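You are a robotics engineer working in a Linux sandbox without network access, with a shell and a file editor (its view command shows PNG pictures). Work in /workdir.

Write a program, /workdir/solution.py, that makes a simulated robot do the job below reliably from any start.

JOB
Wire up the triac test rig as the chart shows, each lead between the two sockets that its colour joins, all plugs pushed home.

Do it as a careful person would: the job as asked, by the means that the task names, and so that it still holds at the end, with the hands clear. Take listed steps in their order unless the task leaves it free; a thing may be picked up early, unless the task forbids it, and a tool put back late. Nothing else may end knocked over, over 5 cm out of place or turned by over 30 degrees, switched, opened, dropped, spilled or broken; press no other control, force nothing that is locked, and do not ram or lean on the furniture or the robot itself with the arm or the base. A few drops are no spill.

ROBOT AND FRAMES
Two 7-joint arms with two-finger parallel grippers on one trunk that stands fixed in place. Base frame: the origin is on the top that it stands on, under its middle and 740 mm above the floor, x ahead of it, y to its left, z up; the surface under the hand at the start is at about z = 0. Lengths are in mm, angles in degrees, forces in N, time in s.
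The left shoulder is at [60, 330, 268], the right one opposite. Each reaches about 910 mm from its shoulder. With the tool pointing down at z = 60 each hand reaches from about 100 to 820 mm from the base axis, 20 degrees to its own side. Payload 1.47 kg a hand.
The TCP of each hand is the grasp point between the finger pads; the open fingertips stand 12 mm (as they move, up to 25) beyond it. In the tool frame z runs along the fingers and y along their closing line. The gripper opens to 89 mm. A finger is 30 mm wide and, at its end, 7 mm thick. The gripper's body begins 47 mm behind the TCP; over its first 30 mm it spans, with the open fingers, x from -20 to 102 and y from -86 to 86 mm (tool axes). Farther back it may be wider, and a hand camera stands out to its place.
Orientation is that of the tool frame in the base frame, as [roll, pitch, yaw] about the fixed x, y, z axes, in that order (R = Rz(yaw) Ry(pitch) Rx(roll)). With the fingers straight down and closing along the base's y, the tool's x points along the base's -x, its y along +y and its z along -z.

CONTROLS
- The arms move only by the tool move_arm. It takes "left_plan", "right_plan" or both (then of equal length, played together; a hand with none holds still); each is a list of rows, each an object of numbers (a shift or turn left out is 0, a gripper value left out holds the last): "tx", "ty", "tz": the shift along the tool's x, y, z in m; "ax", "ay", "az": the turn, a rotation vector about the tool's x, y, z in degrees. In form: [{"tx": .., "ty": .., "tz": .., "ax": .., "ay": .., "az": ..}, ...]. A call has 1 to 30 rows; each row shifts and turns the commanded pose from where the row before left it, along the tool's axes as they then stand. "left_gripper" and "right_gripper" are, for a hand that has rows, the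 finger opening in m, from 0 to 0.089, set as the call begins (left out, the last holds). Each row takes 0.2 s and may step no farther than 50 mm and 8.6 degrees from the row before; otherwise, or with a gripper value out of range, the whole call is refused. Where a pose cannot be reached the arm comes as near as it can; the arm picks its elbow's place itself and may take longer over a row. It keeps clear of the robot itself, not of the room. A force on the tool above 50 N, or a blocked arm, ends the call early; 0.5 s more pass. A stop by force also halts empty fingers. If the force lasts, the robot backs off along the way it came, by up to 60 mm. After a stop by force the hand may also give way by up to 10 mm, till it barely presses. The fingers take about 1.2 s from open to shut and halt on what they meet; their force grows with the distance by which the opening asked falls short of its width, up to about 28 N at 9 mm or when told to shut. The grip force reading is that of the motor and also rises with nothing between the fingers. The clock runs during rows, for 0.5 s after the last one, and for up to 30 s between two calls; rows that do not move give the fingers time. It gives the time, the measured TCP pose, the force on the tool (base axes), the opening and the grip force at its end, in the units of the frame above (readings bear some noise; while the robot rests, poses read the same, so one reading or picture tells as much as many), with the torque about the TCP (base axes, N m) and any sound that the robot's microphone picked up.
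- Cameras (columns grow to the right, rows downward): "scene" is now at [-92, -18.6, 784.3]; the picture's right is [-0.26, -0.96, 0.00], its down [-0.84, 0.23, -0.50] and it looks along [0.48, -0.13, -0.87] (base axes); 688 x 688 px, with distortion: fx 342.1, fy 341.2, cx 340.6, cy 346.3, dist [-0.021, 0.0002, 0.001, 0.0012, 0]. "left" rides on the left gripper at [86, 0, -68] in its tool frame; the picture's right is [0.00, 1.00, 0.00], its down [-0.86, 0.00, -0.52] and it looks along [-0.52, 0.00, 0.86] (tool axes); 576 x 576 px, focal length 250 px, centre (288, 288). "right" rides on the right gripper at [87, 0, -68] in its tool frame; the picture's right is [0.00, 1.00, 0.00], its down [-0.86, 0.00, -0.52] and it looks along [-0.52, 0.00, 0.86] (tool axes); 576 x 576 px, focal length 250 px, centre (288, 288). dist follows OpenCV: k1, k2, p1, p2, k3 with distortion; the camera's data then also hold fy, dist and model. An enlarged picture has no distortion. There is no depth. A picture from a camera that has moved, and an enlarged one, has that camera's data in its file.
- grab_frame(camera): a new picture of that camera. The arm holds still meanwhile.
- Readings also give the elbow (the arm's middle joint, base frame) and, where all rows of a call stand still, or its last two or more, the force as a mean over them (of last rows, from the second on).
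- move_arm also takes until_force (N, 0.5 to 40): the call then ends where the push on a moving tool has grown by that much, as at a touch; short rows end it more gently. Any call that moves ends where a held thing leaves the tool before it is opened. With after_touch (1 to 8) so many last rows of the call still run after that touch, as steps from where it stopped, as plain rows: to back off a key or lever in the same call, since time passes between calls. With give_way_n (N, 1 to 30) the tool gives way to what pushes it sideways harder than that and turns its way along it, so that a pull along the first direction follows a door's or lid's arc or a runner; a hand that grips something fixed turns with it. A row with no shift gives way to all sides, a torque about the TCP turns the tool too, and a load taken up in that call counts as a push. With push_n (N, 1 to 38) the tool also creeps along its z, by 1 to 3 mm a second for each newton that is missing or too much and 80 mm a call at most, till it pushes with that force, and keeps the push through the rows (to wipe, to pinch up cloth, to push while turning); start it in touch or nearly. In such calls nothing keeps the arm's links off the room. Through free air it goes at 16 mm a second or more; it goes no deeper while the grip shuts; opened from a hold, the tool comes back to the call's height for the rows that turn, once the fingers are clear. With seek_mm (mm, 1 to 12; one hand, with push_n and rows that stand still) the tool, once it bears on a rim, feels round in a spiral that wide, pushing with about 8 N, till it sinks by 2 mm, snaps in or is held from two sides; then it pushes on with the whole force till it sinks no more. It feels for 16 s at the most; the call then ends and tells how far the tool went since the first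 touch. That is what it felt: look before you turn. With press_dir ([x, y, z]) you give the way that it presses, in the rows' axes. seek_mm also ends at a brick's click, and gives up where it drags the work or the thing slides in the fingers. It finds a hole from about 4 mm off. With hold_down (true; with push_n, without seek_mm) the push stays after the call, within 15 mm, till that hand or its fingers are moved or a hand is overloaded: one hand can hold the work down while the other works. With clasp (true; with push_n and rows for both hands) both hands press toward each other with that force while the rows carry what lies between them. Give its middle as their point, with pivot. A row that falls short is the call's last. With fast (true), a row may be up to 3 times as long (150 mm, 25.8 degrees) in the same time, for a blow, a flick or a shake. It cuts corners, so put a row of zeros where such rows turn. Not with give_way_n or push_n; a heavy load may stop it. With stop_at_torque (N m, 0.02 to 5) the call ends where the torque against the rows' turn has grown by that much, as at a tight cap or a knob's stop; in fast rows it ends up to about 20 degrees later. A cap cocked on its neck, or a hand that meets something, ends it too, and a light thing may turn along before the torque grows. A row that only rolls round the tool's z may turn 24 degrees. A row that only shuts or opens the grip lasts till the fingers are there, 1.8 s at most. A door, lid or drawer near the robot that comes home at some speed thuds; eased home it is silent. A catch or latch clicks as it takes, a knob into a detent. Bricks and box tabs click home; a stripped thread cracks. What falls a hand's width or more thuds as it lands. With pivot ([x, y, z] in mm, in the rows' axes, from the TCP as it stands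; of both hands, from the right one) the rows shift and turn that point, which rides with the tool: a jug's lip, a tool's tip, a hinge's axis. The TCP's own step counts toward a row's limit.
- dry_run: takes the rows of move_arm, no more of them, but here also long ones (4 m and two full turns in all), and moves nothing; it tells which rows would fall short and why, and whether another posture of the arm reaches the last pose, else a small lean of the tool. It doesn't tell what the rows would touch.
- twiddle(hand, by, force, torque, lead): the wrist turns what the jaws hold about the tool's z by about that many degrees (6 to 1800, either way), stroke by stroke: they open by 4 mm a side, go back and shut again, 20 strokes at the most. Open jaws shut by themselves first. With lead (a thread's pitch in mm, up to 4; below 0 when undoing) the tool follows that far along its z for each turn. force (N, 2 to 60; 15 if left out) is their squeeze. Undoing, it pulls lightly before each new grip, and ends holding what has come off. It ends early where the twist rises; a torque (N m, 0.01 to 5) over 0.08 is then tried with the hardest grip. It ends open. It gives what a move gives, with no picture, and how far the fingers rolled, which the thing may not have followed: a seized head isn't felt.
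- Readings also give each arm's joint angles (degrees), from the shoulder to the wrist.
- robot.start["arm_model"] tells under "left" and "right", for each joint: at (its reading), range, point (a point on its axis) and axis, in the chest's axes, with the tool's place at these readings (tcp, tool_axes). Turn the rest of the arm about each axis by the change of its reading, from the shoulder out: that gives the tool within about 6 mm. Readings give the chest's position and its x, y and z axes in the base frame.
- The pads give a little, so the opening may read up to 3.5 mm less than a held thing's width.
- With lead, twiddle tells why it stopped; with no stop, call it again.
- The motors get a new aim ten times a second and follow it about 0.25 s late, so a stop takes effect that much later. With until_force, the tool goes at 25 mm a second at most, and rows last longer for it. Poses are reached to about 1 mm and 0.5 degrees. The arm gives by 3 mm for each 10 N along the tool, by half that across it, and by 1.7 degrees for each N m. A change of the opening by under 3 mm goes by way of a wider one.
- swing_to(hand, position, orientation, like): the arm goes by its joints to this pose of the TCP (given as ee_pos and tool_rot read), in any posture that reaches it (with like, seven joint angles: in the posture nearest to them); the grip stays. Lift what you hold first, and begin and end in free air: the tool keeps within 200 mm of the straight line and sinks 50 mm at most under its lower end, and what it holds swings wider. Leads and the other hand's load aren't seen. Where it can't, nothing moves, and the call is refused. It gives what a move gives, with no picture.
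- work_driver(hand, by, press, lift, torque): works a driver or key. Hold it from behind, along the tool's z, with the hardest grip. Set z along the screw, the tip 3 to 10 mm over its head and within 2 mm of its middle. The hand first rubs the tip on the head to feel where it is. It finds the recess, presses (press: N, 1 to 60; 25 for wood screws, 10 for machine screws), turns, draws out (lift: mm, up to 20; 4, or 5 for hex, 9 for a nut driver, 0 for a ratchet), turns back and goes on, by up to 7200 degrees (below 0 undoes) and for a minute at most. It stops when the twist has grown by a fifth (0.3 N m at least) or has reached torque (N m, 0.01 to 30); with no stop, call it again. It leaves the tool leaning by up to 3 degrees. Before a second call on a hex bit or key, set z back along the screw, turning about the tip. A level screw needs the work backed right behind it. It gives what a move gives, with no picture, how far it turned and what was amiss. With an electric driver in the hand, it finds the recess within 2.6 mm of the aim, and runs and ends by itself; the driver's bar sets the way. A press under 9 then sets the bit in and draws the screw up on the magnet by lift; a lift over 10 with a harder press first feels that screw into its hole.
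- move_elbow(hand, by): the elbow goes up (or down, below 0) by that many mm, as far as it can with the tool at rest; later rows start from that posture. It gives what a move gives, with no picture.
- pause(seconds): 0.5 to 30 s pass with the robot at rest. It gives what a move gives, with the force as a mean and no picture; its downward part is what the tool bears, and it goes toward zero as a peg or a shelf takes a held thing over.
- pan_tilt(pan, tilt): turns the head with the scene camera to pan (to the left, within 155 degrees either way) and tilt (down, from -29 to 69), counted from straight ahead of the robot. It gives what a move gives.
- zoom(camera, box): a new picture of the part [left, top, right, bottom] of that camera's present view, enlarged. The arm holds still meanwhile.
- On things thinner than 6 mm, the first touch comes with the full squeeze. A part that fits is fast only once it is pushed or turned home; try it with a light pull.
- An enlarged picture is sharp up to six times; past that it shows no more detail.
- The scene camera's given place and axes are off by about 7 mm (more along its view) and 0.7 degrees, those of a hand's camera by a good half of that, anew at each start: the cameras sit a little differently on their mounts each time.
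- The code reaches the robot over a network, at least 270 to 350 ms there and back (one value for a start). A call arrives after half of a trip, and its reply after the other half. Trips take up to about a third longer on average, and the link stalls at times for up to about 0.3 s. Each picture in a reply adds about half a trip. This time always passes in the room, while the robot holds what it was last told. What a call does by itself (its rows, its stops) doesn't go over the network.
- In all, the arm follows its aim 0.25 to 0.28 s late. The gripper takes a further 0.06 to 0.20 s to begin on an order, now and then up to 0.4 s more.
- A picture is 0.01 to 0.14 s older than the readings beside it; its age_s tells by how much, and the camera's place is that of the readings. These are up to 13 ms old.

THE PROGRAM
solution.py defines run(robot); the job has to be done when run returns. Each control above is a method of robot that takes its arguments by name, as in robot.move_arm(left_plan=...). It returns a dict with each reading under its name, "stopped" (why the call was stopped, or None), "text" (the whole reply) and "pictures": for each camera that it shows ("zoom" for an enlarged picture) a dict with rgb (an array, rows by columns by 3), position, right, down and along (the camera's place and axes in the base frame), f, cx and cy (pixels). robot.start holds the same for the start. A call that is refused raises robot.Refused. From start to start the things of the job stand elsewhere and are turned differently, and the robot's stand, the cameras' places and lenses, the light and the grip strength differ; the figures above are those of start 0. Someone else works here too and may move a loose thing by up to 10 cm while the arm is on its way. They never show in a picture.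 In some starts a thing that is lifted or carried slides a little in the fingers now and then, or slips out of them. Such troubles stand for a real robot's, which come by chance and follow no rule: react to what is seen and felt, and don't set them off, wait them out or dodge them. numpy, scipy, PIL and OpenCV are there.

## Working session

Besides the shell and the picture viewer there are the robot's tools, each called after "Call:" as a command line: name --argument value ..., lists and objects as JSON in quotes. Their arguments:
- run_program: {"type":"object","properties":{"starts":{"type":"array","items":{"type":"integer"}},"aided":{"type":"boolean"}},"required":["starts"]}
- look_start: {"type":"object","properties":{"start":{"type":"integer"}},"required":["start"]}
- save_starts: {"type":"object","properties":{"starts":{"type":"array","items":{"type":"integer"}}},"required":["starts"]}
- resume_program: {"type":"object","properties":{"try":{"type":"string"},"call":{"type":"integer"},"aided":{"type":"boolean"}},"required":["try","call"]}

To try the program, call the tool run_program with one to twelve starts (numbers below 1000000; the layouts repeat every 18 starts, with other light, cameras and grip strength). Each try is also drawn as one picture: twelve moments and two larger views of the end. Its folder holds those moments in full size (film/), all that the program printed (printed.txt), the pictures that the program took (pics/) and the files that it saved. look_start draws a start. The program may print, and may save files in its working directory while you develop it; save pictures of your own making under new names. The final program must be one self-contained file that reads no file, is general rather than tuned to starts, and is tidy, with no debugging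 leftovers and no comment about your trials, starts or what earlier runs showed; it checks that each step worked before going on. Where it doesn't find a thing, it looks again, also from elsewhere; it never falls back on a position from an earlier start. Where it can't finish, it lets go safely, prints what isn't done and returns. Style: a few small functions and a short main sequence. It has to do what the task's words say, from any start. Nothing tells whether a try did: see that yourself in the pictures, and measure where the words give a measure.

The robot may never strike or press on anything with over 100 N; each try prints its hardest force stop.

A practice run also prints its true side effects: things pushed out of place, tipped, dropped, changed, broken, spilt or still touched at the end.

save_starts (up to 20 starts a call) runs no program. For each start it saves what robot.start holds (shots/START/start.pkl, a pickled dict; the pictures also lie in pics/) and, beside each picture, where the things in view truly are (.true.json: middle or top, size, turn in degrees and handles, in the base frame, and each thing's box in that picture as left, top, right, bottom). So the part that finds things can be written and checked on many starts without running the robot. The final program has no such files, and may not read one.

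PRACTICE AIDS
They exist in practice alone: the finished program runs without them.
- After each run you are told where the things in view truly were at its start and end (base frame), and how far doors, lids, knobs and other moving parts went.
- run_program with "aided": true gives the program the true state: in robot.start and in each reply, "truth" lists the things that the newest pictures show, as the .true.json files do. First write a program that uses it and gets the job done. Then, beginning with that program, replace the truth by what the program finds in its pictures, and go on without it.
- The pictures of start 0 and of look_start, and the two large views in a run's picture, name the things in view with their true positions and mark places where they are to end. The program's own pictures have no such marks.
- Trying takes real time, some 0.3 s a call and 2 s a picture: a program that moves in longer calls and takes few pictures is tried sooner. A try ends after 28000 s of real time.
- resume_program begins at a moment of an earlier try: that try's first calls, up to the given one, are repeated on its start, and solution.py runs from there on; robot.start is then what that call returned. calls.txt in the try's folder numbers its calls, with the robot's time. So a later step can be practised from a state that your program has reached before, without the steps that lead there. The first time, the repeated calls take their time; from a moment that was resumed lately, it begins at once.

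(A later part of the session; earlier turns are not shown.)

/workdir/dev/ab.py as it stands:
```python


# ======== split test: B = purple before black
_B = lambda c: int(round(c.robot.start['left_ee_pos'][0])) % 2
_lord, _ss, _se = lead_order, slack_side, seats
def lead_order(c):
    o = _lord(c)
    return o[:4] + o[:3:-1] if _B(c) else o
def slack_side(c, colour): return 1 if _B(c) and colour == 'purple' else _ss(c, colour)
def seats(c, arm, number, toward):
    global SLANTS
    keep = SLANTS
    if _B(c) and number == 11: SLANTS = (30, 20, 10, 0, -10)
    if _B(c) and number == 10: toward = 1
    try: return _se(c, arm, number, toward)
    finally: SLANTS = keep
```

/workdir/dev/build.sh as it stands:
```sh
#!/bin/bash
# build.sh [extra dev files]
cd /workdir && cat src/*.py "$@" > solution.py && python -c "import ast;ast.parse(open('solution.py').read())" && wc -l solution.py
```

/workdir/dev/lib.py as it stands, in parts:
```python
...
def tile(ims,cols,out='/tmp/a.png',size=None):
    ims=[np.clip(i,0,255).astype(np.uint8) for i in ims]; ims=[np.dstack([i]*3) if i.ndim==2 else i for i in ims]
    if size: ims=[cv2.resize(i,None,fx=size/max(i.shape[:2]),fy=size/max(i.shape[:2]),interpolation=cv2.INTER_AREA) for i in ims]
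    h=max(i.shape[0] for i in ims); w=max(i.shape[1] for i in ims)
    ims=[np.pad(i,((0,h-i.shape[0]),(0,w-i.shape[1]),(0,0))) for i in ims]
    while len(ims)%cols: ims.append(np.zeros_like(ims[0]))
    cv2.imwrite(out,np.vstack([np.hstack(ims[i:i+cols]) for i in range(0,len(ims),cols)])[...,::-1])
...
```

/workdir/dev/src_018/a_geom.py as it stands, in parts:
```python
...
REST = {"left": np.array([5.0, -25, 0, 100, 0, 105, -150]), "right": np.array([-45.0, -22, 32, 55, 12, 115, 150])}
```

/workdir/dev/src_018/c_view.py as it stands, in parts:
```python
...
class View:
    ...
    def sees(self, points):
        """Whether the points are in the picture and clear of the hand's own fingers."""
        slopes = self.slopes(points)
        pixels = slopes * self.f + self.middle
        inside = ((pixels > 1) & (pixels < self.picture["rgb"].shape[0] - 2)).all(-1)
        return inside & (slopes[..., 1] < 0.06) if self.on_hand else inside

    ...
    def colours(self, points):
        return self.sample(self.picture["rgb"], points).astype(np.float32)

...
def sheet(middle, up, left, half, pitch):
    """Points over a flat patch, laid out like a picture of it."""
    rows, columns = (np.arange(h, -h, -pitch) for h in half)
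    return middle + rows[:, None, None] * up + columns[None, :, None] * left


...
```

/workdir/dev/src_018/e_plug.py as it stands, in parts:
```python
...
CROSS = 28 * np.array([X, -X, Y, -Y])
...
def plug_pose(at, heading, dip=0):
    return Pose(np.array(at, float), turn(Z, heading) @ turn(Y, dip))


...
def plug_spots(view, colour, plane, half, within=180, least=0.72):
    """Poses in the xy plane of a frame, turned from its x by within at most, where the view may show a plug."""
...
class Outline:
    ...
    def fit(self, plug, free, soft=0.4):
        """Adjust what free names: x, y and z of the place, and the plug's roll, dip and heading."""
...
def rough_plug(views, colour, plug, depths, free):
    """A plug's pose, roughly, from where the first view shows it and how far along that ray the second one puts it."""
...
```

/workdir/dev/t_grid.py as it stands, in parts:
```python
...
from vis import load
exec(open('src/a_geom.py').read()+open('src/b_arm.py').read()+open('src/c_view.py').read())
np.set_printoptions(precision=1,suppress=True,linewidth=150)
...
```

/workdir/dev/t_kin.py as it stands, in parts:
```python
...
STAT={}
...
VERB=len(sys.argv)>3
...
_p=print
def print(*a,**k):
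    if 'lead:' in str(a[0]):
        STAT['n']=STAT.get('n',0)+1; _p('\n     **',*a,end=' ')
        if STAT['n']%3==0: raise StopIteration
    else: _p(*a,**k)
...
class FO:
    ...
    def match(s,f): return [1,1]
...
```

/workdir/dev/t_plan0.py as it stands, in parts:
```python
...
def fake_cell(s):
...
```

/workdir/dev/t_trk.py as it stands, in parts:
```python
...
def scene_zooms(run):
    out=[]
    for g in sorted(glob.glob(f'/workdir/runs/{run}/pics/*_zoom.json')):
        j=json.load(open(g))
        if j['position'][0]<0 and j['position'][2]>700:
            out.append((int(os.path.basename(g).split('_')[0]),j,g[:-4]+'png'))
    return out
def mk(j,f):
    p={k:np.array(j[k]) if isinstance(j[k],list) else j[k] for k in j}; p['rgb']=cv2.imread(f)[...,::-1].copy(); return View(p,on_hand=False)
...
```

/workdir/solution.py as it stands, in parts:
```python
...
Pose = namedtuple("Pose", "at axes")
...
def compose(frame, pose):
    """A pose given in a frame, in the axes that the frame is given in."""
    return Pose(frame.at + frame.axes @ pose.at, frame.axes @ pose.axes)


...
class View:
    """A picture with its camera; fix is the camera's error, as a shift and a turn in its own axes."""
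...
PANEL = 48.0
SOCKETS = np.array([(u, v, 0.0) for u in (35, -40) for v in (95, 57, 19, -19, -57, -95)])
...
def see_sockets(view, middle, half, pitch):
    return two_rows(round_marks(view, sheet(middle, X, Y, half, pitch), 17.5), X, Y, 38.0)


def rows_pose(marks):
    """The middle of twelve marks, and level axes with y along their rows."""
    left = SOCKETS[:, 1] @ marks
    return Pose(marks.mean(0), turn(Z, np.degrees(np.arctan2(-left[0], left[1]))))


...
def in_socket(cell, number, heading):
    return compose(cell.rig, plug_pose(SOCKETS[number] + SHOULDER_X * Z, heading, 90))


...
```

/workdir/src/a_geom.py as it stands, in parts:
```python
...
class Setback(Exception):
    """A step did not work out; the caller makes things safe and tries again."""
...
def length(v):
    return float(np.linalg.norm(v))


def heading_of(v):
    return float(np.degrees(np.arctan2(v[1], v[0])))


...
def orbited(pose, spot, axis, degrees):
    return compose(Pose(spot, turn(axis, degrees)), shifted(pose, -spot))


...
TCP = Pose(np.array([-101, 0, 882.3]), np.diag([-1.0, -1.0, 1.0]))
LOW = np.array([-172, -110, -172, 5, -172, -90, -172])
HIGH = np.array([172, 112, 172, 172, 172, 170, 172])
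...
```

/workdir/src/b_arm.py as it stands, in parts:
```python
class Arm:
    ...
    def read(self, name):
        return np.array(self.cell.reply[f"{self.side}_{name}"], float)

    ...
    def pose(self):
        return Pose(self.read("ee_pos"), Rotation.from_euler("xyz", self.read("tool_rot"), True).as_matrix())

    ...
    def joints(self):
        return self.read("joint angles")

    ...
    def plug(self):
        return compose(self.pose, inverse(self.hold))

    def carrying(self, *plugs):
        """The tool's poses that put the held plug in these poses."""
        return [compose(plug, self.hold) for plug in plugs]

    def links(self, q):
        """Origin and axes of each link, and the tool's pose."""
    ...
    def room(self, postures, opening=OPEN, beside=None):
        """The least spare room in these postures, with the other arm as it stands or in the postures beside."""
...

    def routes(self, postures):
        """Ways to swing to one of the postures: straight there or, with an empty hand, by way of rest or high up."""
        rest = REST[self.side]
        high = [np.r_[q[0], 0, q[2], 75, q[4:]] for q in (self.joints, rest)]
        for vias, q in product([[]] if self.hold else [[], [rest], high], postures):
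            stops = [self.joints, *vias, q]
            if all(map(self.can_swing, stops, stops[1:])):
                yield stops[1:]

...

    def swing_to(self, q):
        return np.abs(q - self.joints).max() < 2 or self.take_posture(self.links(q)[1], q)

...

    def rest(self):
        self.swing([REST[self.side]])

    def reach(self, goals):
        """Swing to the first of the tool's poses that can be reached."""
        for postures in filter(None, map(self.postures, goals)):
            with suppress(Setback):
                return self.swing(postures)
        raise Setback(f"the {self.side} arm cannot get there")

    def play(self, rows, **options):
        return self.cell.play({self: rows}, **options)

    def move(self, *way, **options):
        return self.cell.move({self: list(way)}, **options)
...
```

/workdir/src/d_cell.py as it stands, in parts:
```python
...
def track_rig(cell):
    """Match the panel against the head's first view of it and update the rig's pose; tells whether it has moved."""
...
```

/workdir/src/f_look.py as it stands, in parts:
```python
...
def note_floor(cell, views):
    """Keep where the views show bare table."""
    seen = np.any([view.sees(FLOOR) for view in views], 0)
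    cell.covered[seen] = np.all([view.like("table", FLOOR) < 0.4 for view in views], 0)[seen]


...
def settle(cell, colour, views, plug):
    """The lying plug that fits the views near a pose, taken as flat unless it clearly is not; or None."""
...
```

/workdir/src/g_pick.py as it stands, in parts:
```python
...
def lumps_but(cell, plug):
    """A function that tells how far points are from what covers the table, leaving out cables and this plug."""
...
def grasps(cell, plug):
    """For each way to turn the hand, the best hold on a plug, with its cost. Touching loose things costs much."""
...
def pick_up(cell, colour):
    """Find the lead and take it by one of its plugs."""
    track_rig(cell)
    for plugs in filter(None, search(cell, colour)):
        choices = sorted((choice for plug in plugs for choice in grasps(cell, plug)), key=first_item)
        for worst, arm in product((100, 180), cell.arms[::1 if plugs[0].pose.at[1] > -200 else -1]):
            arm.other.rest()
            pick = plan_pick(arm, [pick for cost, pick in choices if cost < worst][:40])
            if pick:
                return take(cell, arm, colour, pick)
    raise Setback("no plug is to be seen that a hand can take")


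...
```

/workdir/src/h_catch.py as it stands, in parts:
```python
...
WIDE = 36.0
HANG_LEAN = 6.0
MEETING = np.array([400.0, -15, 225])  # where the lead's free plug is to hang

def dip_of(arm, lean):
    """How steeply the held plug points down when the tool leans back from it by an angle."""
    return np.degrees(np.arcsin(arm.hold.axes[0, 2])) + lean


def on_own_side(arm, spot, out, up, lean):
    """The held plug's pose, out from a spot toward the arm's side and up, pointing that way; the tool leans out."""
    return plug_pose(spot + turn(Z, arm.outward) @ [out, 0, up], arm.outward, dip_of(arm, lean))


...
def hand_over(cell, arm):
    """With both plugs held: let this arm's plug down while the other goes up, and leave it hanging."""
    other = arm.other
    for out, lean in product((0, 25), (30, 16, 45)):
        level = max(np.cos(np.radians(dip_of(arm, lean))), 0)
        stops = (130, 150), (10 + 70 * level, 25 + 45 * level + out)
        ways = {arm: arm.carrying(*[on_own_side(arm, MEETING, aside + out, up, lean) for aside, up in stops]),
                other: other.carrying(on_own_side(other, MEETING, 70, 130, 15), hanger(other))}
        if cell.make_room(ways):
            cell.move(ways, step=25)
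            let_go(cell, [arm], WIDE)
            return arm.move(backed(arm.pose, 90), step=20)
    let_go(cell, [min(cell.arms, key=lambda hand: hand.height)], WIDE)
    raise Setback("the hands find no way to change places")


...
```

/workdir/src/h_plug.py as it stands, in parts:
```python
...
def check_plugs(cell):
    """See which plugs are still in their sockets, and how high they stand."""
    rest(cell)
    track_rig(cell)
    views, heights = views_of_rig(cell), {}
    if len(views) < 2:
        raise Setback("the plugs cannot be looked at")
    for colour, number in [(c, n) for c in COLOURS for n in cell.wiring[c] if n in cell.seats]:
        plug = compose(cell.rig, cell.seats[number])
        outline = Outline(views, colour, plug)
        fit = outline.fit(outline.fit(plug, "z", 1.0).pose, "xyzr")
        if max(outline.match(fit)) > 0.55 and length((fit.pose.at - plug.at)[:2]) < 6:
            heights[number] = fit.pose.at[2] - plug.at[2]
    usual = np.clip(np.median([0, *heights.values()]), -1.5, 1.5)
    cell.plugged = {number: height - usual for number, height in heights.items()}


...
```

```bash
cd /workdir; sed -i 's/LOW = np.array(\[-172, -110, -172, 5,/LOW = np.array([-172, -110, -172, 45,/' src/a_geom.py; grep -n "^LOW" src/*.py; sed -i 's/^HANG_LEAN = 6.0/HANG_LEAN = 10.0/; s/MEETING = np.array(\[400.0, -15, 225\])/MEETING = np.array([400.0, -15, 220])/' src/h_catch.py; cd dev; (python t_mid.py "[(400,-15,220,10)]" 64 v > /tmp/k0.txt 2>&1 &  X=1 python t_kin.py "[7,9,12,13,15,3]" 2 > /tmp/k1.txt 2>&1; wait); cat /tmp/k0.txt /tmp/k1.txt | cut -c1-250 | head -70
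```

```text
src/a_geom.py:115:LOW = np.array([-172, -110, -172, 45, -172, -90, -172])
(400, -15, 220, 10) fail 0 setbacks [('the plug hangs turned out of the h', 3)] turns 17 sw 8 !! 0 q4 1%: 70 q1 99%: 72 q3 122 205s
7 [ 397. -105.   48.] 4 wall -490
   red r [ 259. -284.] lean 23 flip shift 0 open 34 turn -90 [sw hand r 30]turn 60 [sw plug r 29]spread ([68, 292], 1) [100, 260] bow 50
   yellow r [ 184. -359.] lean 25 flip shift 0 open 26 [sw plug r 30]spread ([68, 292], 1) [100, 260] bow 50
   blue l [212. 127.] lean 0  shift 0 open 26 spread ([112, 248], 1) [80, 280] bow 0
   green l [205.  31.] lean 0  shift 0 open 26 turn -60 spread ([112, 248], 1) [80, 280] bow 0
   black l [207. 228.] lean 25  shift 0 open 26 spread ([112, 248], 1) [80, 280] bow 0
   purple r [ 287. -421.] lean 25  shift 0 open 26 [sw hand l 27]spread ([112, 248], 1) [70, 280] bow 0
   t 768 {'hand_over': 233, 'plug_in': 247} cpu 50
1 100; 4 260; 2 100; 5 260; 6 80; 8 280; 7 81; 9 280; 0 80; 10 280; 3 70; 11 280; laid left laid right 
9 [ 363. -187.   48.] 1 wall -590

     ** The red lead: no plug is to be seen that a hand can take.    red r [ 162. -364.] lean 58  shift -18 open 26 spread ([68, 292], 4) [120, 270] bow 50
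   yellow r [ 247. -451.] lean 25  shift 0 open 26 spread ([68, 292], 1) [100, 260] bow 50
   blue not in the stored views
   green l [282.  -4.] lean 0  shift 0 open 26 spread ([112, 248], 1) [80, 280] bow 0
   black l [198. 114.] lean 0  shift 0 open 26 [sw catc l 60]turn 60 [sw catc r 76]turn -90 spread ([112, 278], 2) [80, 280] bow 0
   purple not in the stored views
   t 536 {'hand_over': 240, 'plug_in': 236} cpu 56
1 120; 4 270; 2 100; 5 260; 7 80; 9 280; 0 80; 10 280; laid left laid right 
12 [ 327. -102.   48.] 2 wall -490
   red r [ 280. -263.] lean 23 flip shift 0 open 34 [sw plug r 30]spread ([68, 292], 1) [100, 260] bow 50
   yellow r [ 164. -311.] lean 58  shift 0 open 26 [sw plug r 29]spread ([68, 292], 1) [100, 260] bow 50
   blue l [150.  76.] lean 0 flip shift 0 open 26 spread ([112, 248], 1) [80, 280] bow 0
   green l [227.  56.] lean 25  shift 0 open 26 spread ([112, 248], 1) [80, 280] bow 0
   black l [214. 181.] lean 25  shift 0 open 26 turn -30 spread ([112, 248], 1) [80, 280] bow 0
   purple r [ 200. -421.] lean 45  shift 0 open 26 spread ([112, 248], 1) [70, 280] bow 0
   t 739 {'hand_over': 227, 'plug_in': 248} cpu 46
1 101; 4 260; 2 101; 5 260; 6 81; 8 280; 7 81; 9 280; 0 80; 10 280; 3 70; 11 280; laid left laid right 
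13 [354. -90.  48.] 3 wall -490
   red r [ 181. -241.] lean 23  shift -9 open 38 [sw hand r 60][sw plug r 30]spread ([68, 292], 1) [100, 260] bow 50
   yellow r [ 240. -340.] lean 25  shift 0 open 26 turn 60 [sw plug r 29]spread ([68, 292], 1) [100, 260] bow 50
   blue l [296. 173.] lean 0  shift 0 open 26 [sw catc l 60]turn 60 spread ([112, 248], 1) [80, 280] bow 0
   green l [194.  24.] lean 0  shift 0 open 26 [sw catc l 30][sw catc r 29]turn 60 [sw catc r 29][sw hand r 28][sw catc r 54]turn -90 spread ([112, 248], 1) [80, 280] bow 0
   black l [376. 238.] lean 0 flip shift 0 open 26 spread ([112, 248], 1) [80, 280] bow 0
   purple r [ 372. -406.] lean 0 flip shift 0 open 26 spread ([112, 248], 1) [70, 280] bow 0
   t 805 {'hand_over': 232, 'plug_in': 240} cpu 44
1 101; 4 260; 2 101; 5 260; 6 81; 8 280; 7 81; 9 280; 0 80; 10 280; 3 70; 11 280; laid left laid right 
15 [ 365. -260.   48.] -3 wall -642
   red r [ 190. -391.] lean 20  shift 0 open 40 
     ** The red lead: the plug hangs turned out of the hand's reach. 
     ** The red lead: the hands find no way to change places. 
     ** The red lead: the left arm finds no way. spread ([112, 248], 1) [False, False] bow 0
   check: the left arm finds no way
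   yellow r [ 171. -497.] lean 45  shift 0 open 26 [sw catc l 30]turn 60 spread ([68, 292], 1) [100, 260] bow 50
   blue l [218.  19.] lean 0  shift 0 open 26 spread ([112, 248], 1) [80, 280] bow 0
   green not in the stored views
   black l [327.  87.] lean 0  shift 0 open 26 [sw plug l 27]spread ([112, 248], 1) [80, 280] bow 0
   purple not in the stored views
   t 437 {'hand_over': 255, 'plug_in': 238} cpu 32
2 100; 5 260; 6 80; 8 280; 0 80; 10 280; laid left laid right 
3 [326. -99.  48.] 8 wall -490
   red r [ 368. -306.] lean 25 flip shift 0 open 26 turn -60 [sw hand r 30]turn 30 [sw plug r 29]spread ([68, 292], 1) [100, 260] bow 50
   yellow r [ 294. -362.] lean 25  shift 0 open 26 [sw catc r 29][sw plug l 30]spread ([68, 292], 1) [100, 260] bow 50
   blue l [211. 182.] lean 25  shift 0 open 26 spread ([112, 248], 1) [80, 280] bow 0
   green l [169.   7.] lean 0  shift 0 open 26 spread ([112, 248], 1) [80, 280] bow 0
   black l [190. 222.] lean 25  shift 0 open 26 spread ([112, 248], 1) [80, 280] bow 0
   purple r [ 220. -396.] lean 25  shift 0 open 26 spread ([112, 248], 1) [70, 280] bow 0
   t 757 {'hand_over': 226, 'plug_in': 244} cpu 45
1 102; 4 260; 2 101; 5 260; 6 82; 8 280; 7 81; 9 280; 0 81; 10 280; 3 70; 11 280; laid left laid right 
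```

```bash
cd /workdir/dev; python - <<'EOF'
s=open('t_kin.py').read()
s=s.replace("""_p('\\n     **',*a,end=' ')""","""_p('\\n     **',*a,*([(x.pose.at.round(),x.joints.round(),x.room([x.joints])) for x in STAT['c'].arms] if VERB else []),end=' ')""")
open('t_kin.py','w').write(s)
EOF
X=1 python t_kin.py "[7,9,12,13,15]" 2 v > /tmp/k1.txt 2>&1; sed -n '/^15/,$p' /tmp/k1.txt | cut -c1-260 | head -24
```

```text
15 [ 365. -260.   48.] -3 wall -642
   red r [ 190. -391.] lean 20  shift 0 open 40       no catch right 3 12 limit [ 17.1  12.7  13.   51.9  13.4 124.6 150.5]
      no catch right 3 16 limit [ 17.3  13.8  13.1  50.4  13.2 125.  150.8]
      no catch left 10 15 limit [  8.7  41.2  31.   57.6  15.  113.5  77.4]
      no catch right 0 16 limit [ 11.7 -13.6  32.   86.    6.6  88.7 271.1]
      no catch right 0 14 limit [ 14.7 -16.9  21.7  89.4  15.9  92.3 235.2]
      no catch right 0 17 limit [ 16.3 -12.7  14.6  84.7  19.5 101.3 201.9]

     ** The red lead: the plug hangs turned out of the hand's reach. (array([466.,  18., 313.]), array([-0., 18., 27., 88., 26., 90., 67.]), 35) (array([389., -78., 514.]), array([ 16.,   1.,  11.,  68.,  18., 114., 170.]), 35)       no hand_over right 1 14 li
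      no hand_over right 1 14 limit [  42.7  -11.6  -11.3   86.2   14.9  100.5 -165.6]
      no hand_over right 1 15 limit [  42.4  -14.2  -12.    90.    16.6   97.2 -166.8]
      no hand_over right 1 14 limit [  42.4  -13.   -11.8   88.1   15.7   99.  -166.5]
      no hand_over right 1 14 limit [  42.6  -11.7  -11.5   86.3   14.8  100.6 -165.9]
      no hand_over right 1 14 limit [  42.3  -14.3  -12.2   90.    16.6   97.3 -167.1]

     ** The red lead: the hands find no way to change places. (array([395.,   3., 233.]), array([-16., -43.,  66., 152., 136.,  27.,  67.]), 35) (array([360., -64., 514.]), array([  43.,  -12.,   -9.,   85.,   14.,  101., -157.]), 35) 
     ** The red lead: the left arm finds no way. (array([339.,  59., 275.]), array([ 14., -54.,  43., 165., 113.,  19.,  87.]), np.float64(10.405156526223891)) (array([360., -64., 514.]), array([  43.,  -12.,   -9.,   85.,   14.,  101., -157.]), 35) spread ([1
   check: the left arm finds no way
   yellow r [ 171. -497.] lean 45  shift 0 open 26 [sw catc l 30]turn 60 spread ([68, 292], 1) [100, 260] bow 50
   blue l [218.  19.] lean 0  shift 0 open 26       no catch right 7 16 limit [  0.8  22.   49.9  48.3  -8.2 120.1  67.7]
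      no catch right 10 15 limit [  1.5  21.8  50.1  47.8  -8.4 121.1  65.3]
      no catch right 9 19 limit [-19.9 -18.8  48.5  85.8  17.   96.6 166.8]
spread ([112, 248], 1) [80, 280] bow 0
   green not in the stored views
```

```bash
cd /workdir; python - <<'EOF'
def sub(f, a, b, n=1):
    s=open(f).read(); assert s.count(a)>=1, (f, a); open(f,'w').write(s.replace(a,b,n))
s=open('src/b_arm.py').read()
a=s.index('    def routes(self'); b=s.index('    def swing_to(self')
s=s[:a]+'''    def routes(self, postures, detours=()):
        """Ways to swing to one of the postures: straight there or, with an empty hand, by way of rest or a detour."""
        for vias, q in product([[]] if self.hold else [[], [REST[self.side]], *detours], postures):
            stops = [self.joints, *vias, q]
            if all(map(self.can_swing, stops, stops[1:])):
                yield stops[1:]

    def swing(self, postures, detours=()):
        """Go by the joints to the first of the postures that can be reached."""
        if not any(all(map(self.swing_to, stops)) for stops in self.routes(postures, detours)):
            raise Setback(f"the {self.side} arm finds no way")

'''+s[b:]
a=s.index('    def rest(self'); b=s.index('    def play(self')
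s=s[:a]+'''    def rest(self):
        guesses = (self.joints + REST[self.side]) / 2 + self.cell.chance.normal(0, 30, (120, 7))
        self.swing([REST[self.side]], [[q] for q in guesses if self.links(q)[1].at[2] > 300])

    def reach(self, goals):
        """Swing to the first of the tool's poses that can be reached, if possible with the wrist far from its stop."""
        cramped = []
        for postures in map(self.postures, goals):
            cramped += [q for q in postures if abs(q[6]) >= 155]
            with suppress(Setback):
                return self.swing([q for q in postures if abs(q[6]) < 155])
        return self.swing(cramped)

'''+s[b:]
open('src/b_arm.py','w').write(s)
sub('src/h_catch.py','''    for out, lean in product((0, 25), (30, 16, 45)):
        level = max(np.cos(np.radians(dip_of(arm, lean))), 0)
        stops = (130, 150), (10 + 70 * level, 25 + 45 * level + out)
        ways = {arm: arm.carrying(*[on_own_side(arm, MEETING, aside + out, up, lean) for aside, up in stops]),
''','''    for out, angle, lean in product((0, 25), (0, 35, -35), (30, 16, 45)):
        level = max(np.cos(np.radians(dip_of(arm, lean))), 0)
        stops = (130, 150), (10 + 70 * level, 25 + 45 * level + out)
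        down = [on_own_side(arm, MEETING, aside + out, up, lean) for aside, up in stops]
        ways = {arm: arm.carrying(*[orbited(plug, plug.at, Z, angle) for plug in down]),
''')
EOF
cd dev; (python t_kin.py "[15,9,4,15,5,0,15]" 5 > /tmp/k0.txt 2>&1 &  python t_kin.py "[7,9,12,13,15,3,2]" 2 > /tmp/k1.txt 2>&1; wait); cat /tmp/k0.txt /tmp/k1.txt | grep -E "^[0-9]|\*\*|!!| t |check|Error" | cut -c1-200
```

```text
15 [ 365. -260.   48.] -3 wall -642
   t 506 {'hand_over': 230, 'plug_in': 248} cpu 39
9 [ 363. -187.   48.] 1 wall -590
     ** The red lead: no plug is to be seen that a hand can take. 
     ** The red lead: no plug is to be seen that a hand can take.    red r [ 178. -329.] lean 25 flip shift -18 open 26 spread ([68, 292], 1) [100, 250] bow 50
   t 505 {'hand_over': 223, 'plug_in': 243} cpu 70
4 [ 411. -197.   48.] -7 wall -590
   t 767 {'hand_over': 224, 'plug_in': 239} cpu 46
15 [ 365. -260.   48.] -3 wall -642
   t 507 {'hand_over': 247, 'plug_in': 248} cpu 37
5 [ 380. -155.   48.] 3 wall -542
   t 774 {'hand_over': 229, 'plug_in': 249} cpu 43
0 [ 381. -153.   48.] 4 wall -542
   t 615 {'hand_over': 227, 'plug_in': 240} cpu 37
15 [ 365. -260.   48.] -3 wall -642
   t 506 {'hand_over': 222, 'plug_in': 240} cpu 37
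7 [ 397. -105.   48.] 4 wall -490
   t 768 {'hand_over': 233, 'plug_in': 247} cpu 53
9 [ 363. -187.   48.] 1 wall -590
     ** The red lead: no plug is to be seen that a hand can take. 
     ** The red lead: no plug is to be seen that a hand can take.    red r [ 178. -329.] lean 25 flip shift -18 open 26 spread ([68, 292], 1) [100, 250] bow 50
   t 538 {'hand_over': 240, 'plug_in': 236} cpu 76
12 [ 327. -102.   48.] 2 wall -490
   t 739 {'hand_over': 227, 'plug_in': 248} cpu 49
13 [354. -90.  48.] 3 wall -490
   t 805 {'hand_over': 232, 'plug_in': 240} cpu 47
15 [ 365. -260.   48.] -3 wall -642
     ** The red lead: the plug hangs turned out of the hand's reach. [sw hand r 83]spread ([68, 292], 1) [110, 240] bow 50
   t 534 {'hand_over': 230, 'plug_in': 239} cpu 40
3 [326. -99.  48.] 8 wall -490
   t 730 {'hand_over': 228, 'plug_in': 243} cpu 49
2 [364. -90.  48.] -1 wall -490
     ** The black lead: the plug hangs turned out of the hand's reach. [sw plug r 30]spread ([112, 248], 1) [70, 280] bow 0
   t 657 {'hand_over': 231, 'plug_in': 239} cpu 39
```

```bash
cd /workdir/dev; cat > t_g.py <<'EOF'
exec(open('/workdir/dev/t_plan0.py').read().split("if __name__")[0])
s=int(sys.argv[1]); col=sys.argv[2]; c,V=fake_cell(s)
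side,spot=('right',np.array([280,-380,6.])) if col in("red","yellow","purple") else ('left',np.array([280,120,6.]))
vs=[V[side+'z0'],V[side+'z1']]; note_floor(c,vs)
ps=[p for p in [settle(c,col,vs,rough_plug(vs,col,h,range(0,-95,-3),'xyzh')) for h in plug_spots(vs[0],col,plug_pose(spot,0),260) if vs[1].sees(h.at+CROSS).all()] if p]
ims=[]
for p in ps:
    ch=sorted(grasps(c,p),key=first_item); print(p.pose.at,heading_of(p.pose.axes[:,0]),p.crowding,[round(k) for k,_ in ch])
    pts=sheet(p.pose.at,X,Y,(70,70),.35); im=vs[0].colours(pts)*1.3; d=lumps_but(c,p.pose)(pts.reshape(-1,3)).reshape(im.shape[:2]); im[(d>0.3)&(d<0.9)]=(255,0,255); ims.append(im)
tile(ims,2)
EOF
python t_g.py 9 red
```

```text
[ 161.7 -363.7    6. ] 154.04455939116912 5.644568e-05 [0, 0, 4, 4, 6, 6, 10, 14, 20, 20, 20, 20, 24, 24, 26, 26, 26, 26, 30, 34, 36, 36, 40, 40, 44, 44, 46, 46, 50, 50, 52, 52, 54, 54, 58, 58, 161, 161, 214, 276]
[ 178.3 -329.4    6. ] 153.92520021219562 0.0 [0, 0, 4, 4, 6, 6, 10, 20, 20, 20, 20, 24, 24, 24, 24, 26, 26, 26, 26, 30, 40, 40, 40, 40, 42, 44, 46, 46, 54, 56, 56, 58, 58, 58, 214, 276]
```

View /tmp/a.png

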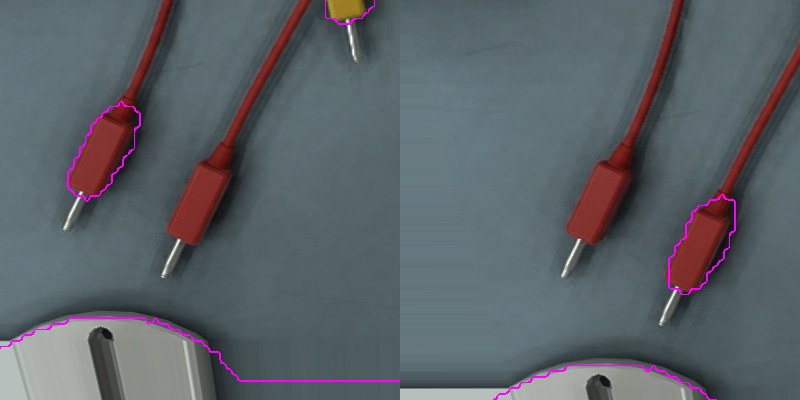

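```bash
cd /workdir; sed -i 's/if cost < worst\]\[:40\])/if cost < worst])/' src/g_pick.py; cd dev; python t_kin.py "[9]" 2 | head -3 | cut -c1-200; cd ..; dev/build.sh dev/ab.py dev/log.py; python -m pyflakes solution.py 2>/dev/null | head; python -c "import solution"
```

```text
9 [ 363. -187.   48.] 1 wall -590
   red r [ 162. -364.] lean 53  shift -9 open 31 turn 30 [sw catc l 30]turn 60 spread ([68, 292], 1) [100, 260] bow 50
   yellow r [ 247. -451.] lean 25  shift 0 open 26 spread ([68, 292], 1) [100, 260] bow 50
1658 solution.py
Traceback (most recent call last):
  File "/workdir/dev/t_kin.py", line 107, in <module>
    print('spread',STAT.get('spread'),[m in c.plugged and round(heading_of(c.seats[m].axes[:,2])%360) for m in c.wiring[col]],'bow',STAT.get('bow'),flush=True)
    ~~~~~^^^^^^^^^^^^^^^^^^^^^^^^^^^^^^^^^^^^^^^^^^^^^^^^^^^^^^^^^^^^^^^^^^^^^^^^^^^^^^^^^^^^^^^^^^^^^^^^^^^^^^^^^^^^^^^^^^^^^^^^^^^^^^^^^^^^^^^^^^^^^^^^^^^^^^
  File "/workdir/dev/t_kin.py", line 81, in print
    else: _p(*a,**k)
          ~~^^^^^^^^
BrokenPipeError: [Errno 32] Broken pipe
Exception ignored on flushing sys.stdout:
BrokenPipeError: [Errno 32] Broken pipe
```

```bash
cd /workdir/dev; cat > /tmp/t1.py <<'EOF'
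import sys; sys.path.insert(0,'/workdir/dev')
import t_trk
exec(open('/workdir/dev/t_plan0.py').read().split("if __name__")[0])
c,V=fake_cell(5); Zs=t_trk.scene_zooms('018_start5'); mk=lambda z: View(t_trk.mk(*z[1:]).picture,on_hand=False)
first=mk(Zs[0]); was=compose(rows_pose(see_sockets(first,np.array([380.,-160,PANEL]),(220,340),1.)),Pose(-SOCKETS.mean(0),np.eye(3)))
c.landmark=(first,was)
for z in Zs[1:]:
    c.head_view=lambda *a: mk(z); t=time.time(); print(track_rig(c),c.rig.at,round(heading_of(c.rig.axes[:,0]),1),'%.1f'%(time.time()-t))
c,V=fake_cell(5); c.seats={n:in_socket(n,90) for n in range(12)}; c.plugged={n:0 for n in range(12)}
rest=lambda c:0; track_rig=lambda c:0; views_of_rig=lambda c:[V['cal0'],V['cal2']]
t=time.time(); check_plugs(c); print(c.plugged,time.time()-t)
EOF
python /tmp/t1.py; python - <<'EOF'
import ast,builtins
src=open('/workdir/solution.py').read(); t=ast.parse(src)
defined=set(dir(builtins))
for n in ast.walk(t):
    if isinstance(n,(ast.FunctionDef,ast.ClassDef)): defined.add(n.name)
    if isinstance(n,ast.Name) and isinstance(n.ctx,ast.Store): defined.add(n.id)
    if isinstance(n,ast.arg): defined.add(n.arg)
    if isinstance(n,ast.alias): defined.add((n.asname or n.name).split('.')[0])
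    if isinstance(n,ast.ExceptHandler) and n.name: defined.add(n.name)
print({n.id for n in ast.walk(t) if isinstance(n,ast.Name) and n.id not in defined})
EOF
```

```text
False [ 380.3 -155.2   48. ] 2.6 1.1
False [ 380.3 -155.2   48. ] 2.6 1.0
False [ 380.3 -155.2   48. ] 2.6 1.0
False [ 380.3 -155.2   48. ] 2.6 1.1
False [ 380.3 -155.2   48. ] 2.6 1.2
False [ 380.3 -155.2   48. ] 2.6 1.0
False [ 380.3 -155.2   48. ] 2.6 1.0
False [ 380.3 -155.2   48. ] 2.6 1.1
True [ 420.4 -120.9   48. ] -4.9 1.1
False [ 420.4 -120.9   48. ] -4.9 1.0
False [ 420.4 -120.9   48. ] -4.9 1.1
False [ 420.4 -120.9   48. ] -4.9 1.0
False [ 420.4 -120.9   48. ] -4.9 1.0
{0: np.float64(-16.152738121992492), 10: np.float64(-14.499503774636239)} 3.1388046741485596
set()
```

```bash
cd /workdir; python - <<'EOF'
def sub(f, a, b, n=1):
    s=open(f).read(); assert s.count(a)>=1, (f, a); open(f,'w').write(s.replace(a,b,n))
sub('src/h_plug.py','''        if max(outline.match(fit)) > 0.55 and length((fit.pose.at - plug.at)[:2]) < 6:
            heights[number] = fit.pose.at[2] - plug.at[2]
''','''        off = fit.pose.at - plug.at
        if max(outline.match(fit)) > 0.55 and length(off[:2]) < 6 and off[2] > -5:
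            heights[number] = off[2]
''')
EOF
dev/build.sh dev/ab.py dev/log.py
```

```text
1659 solution.py
```

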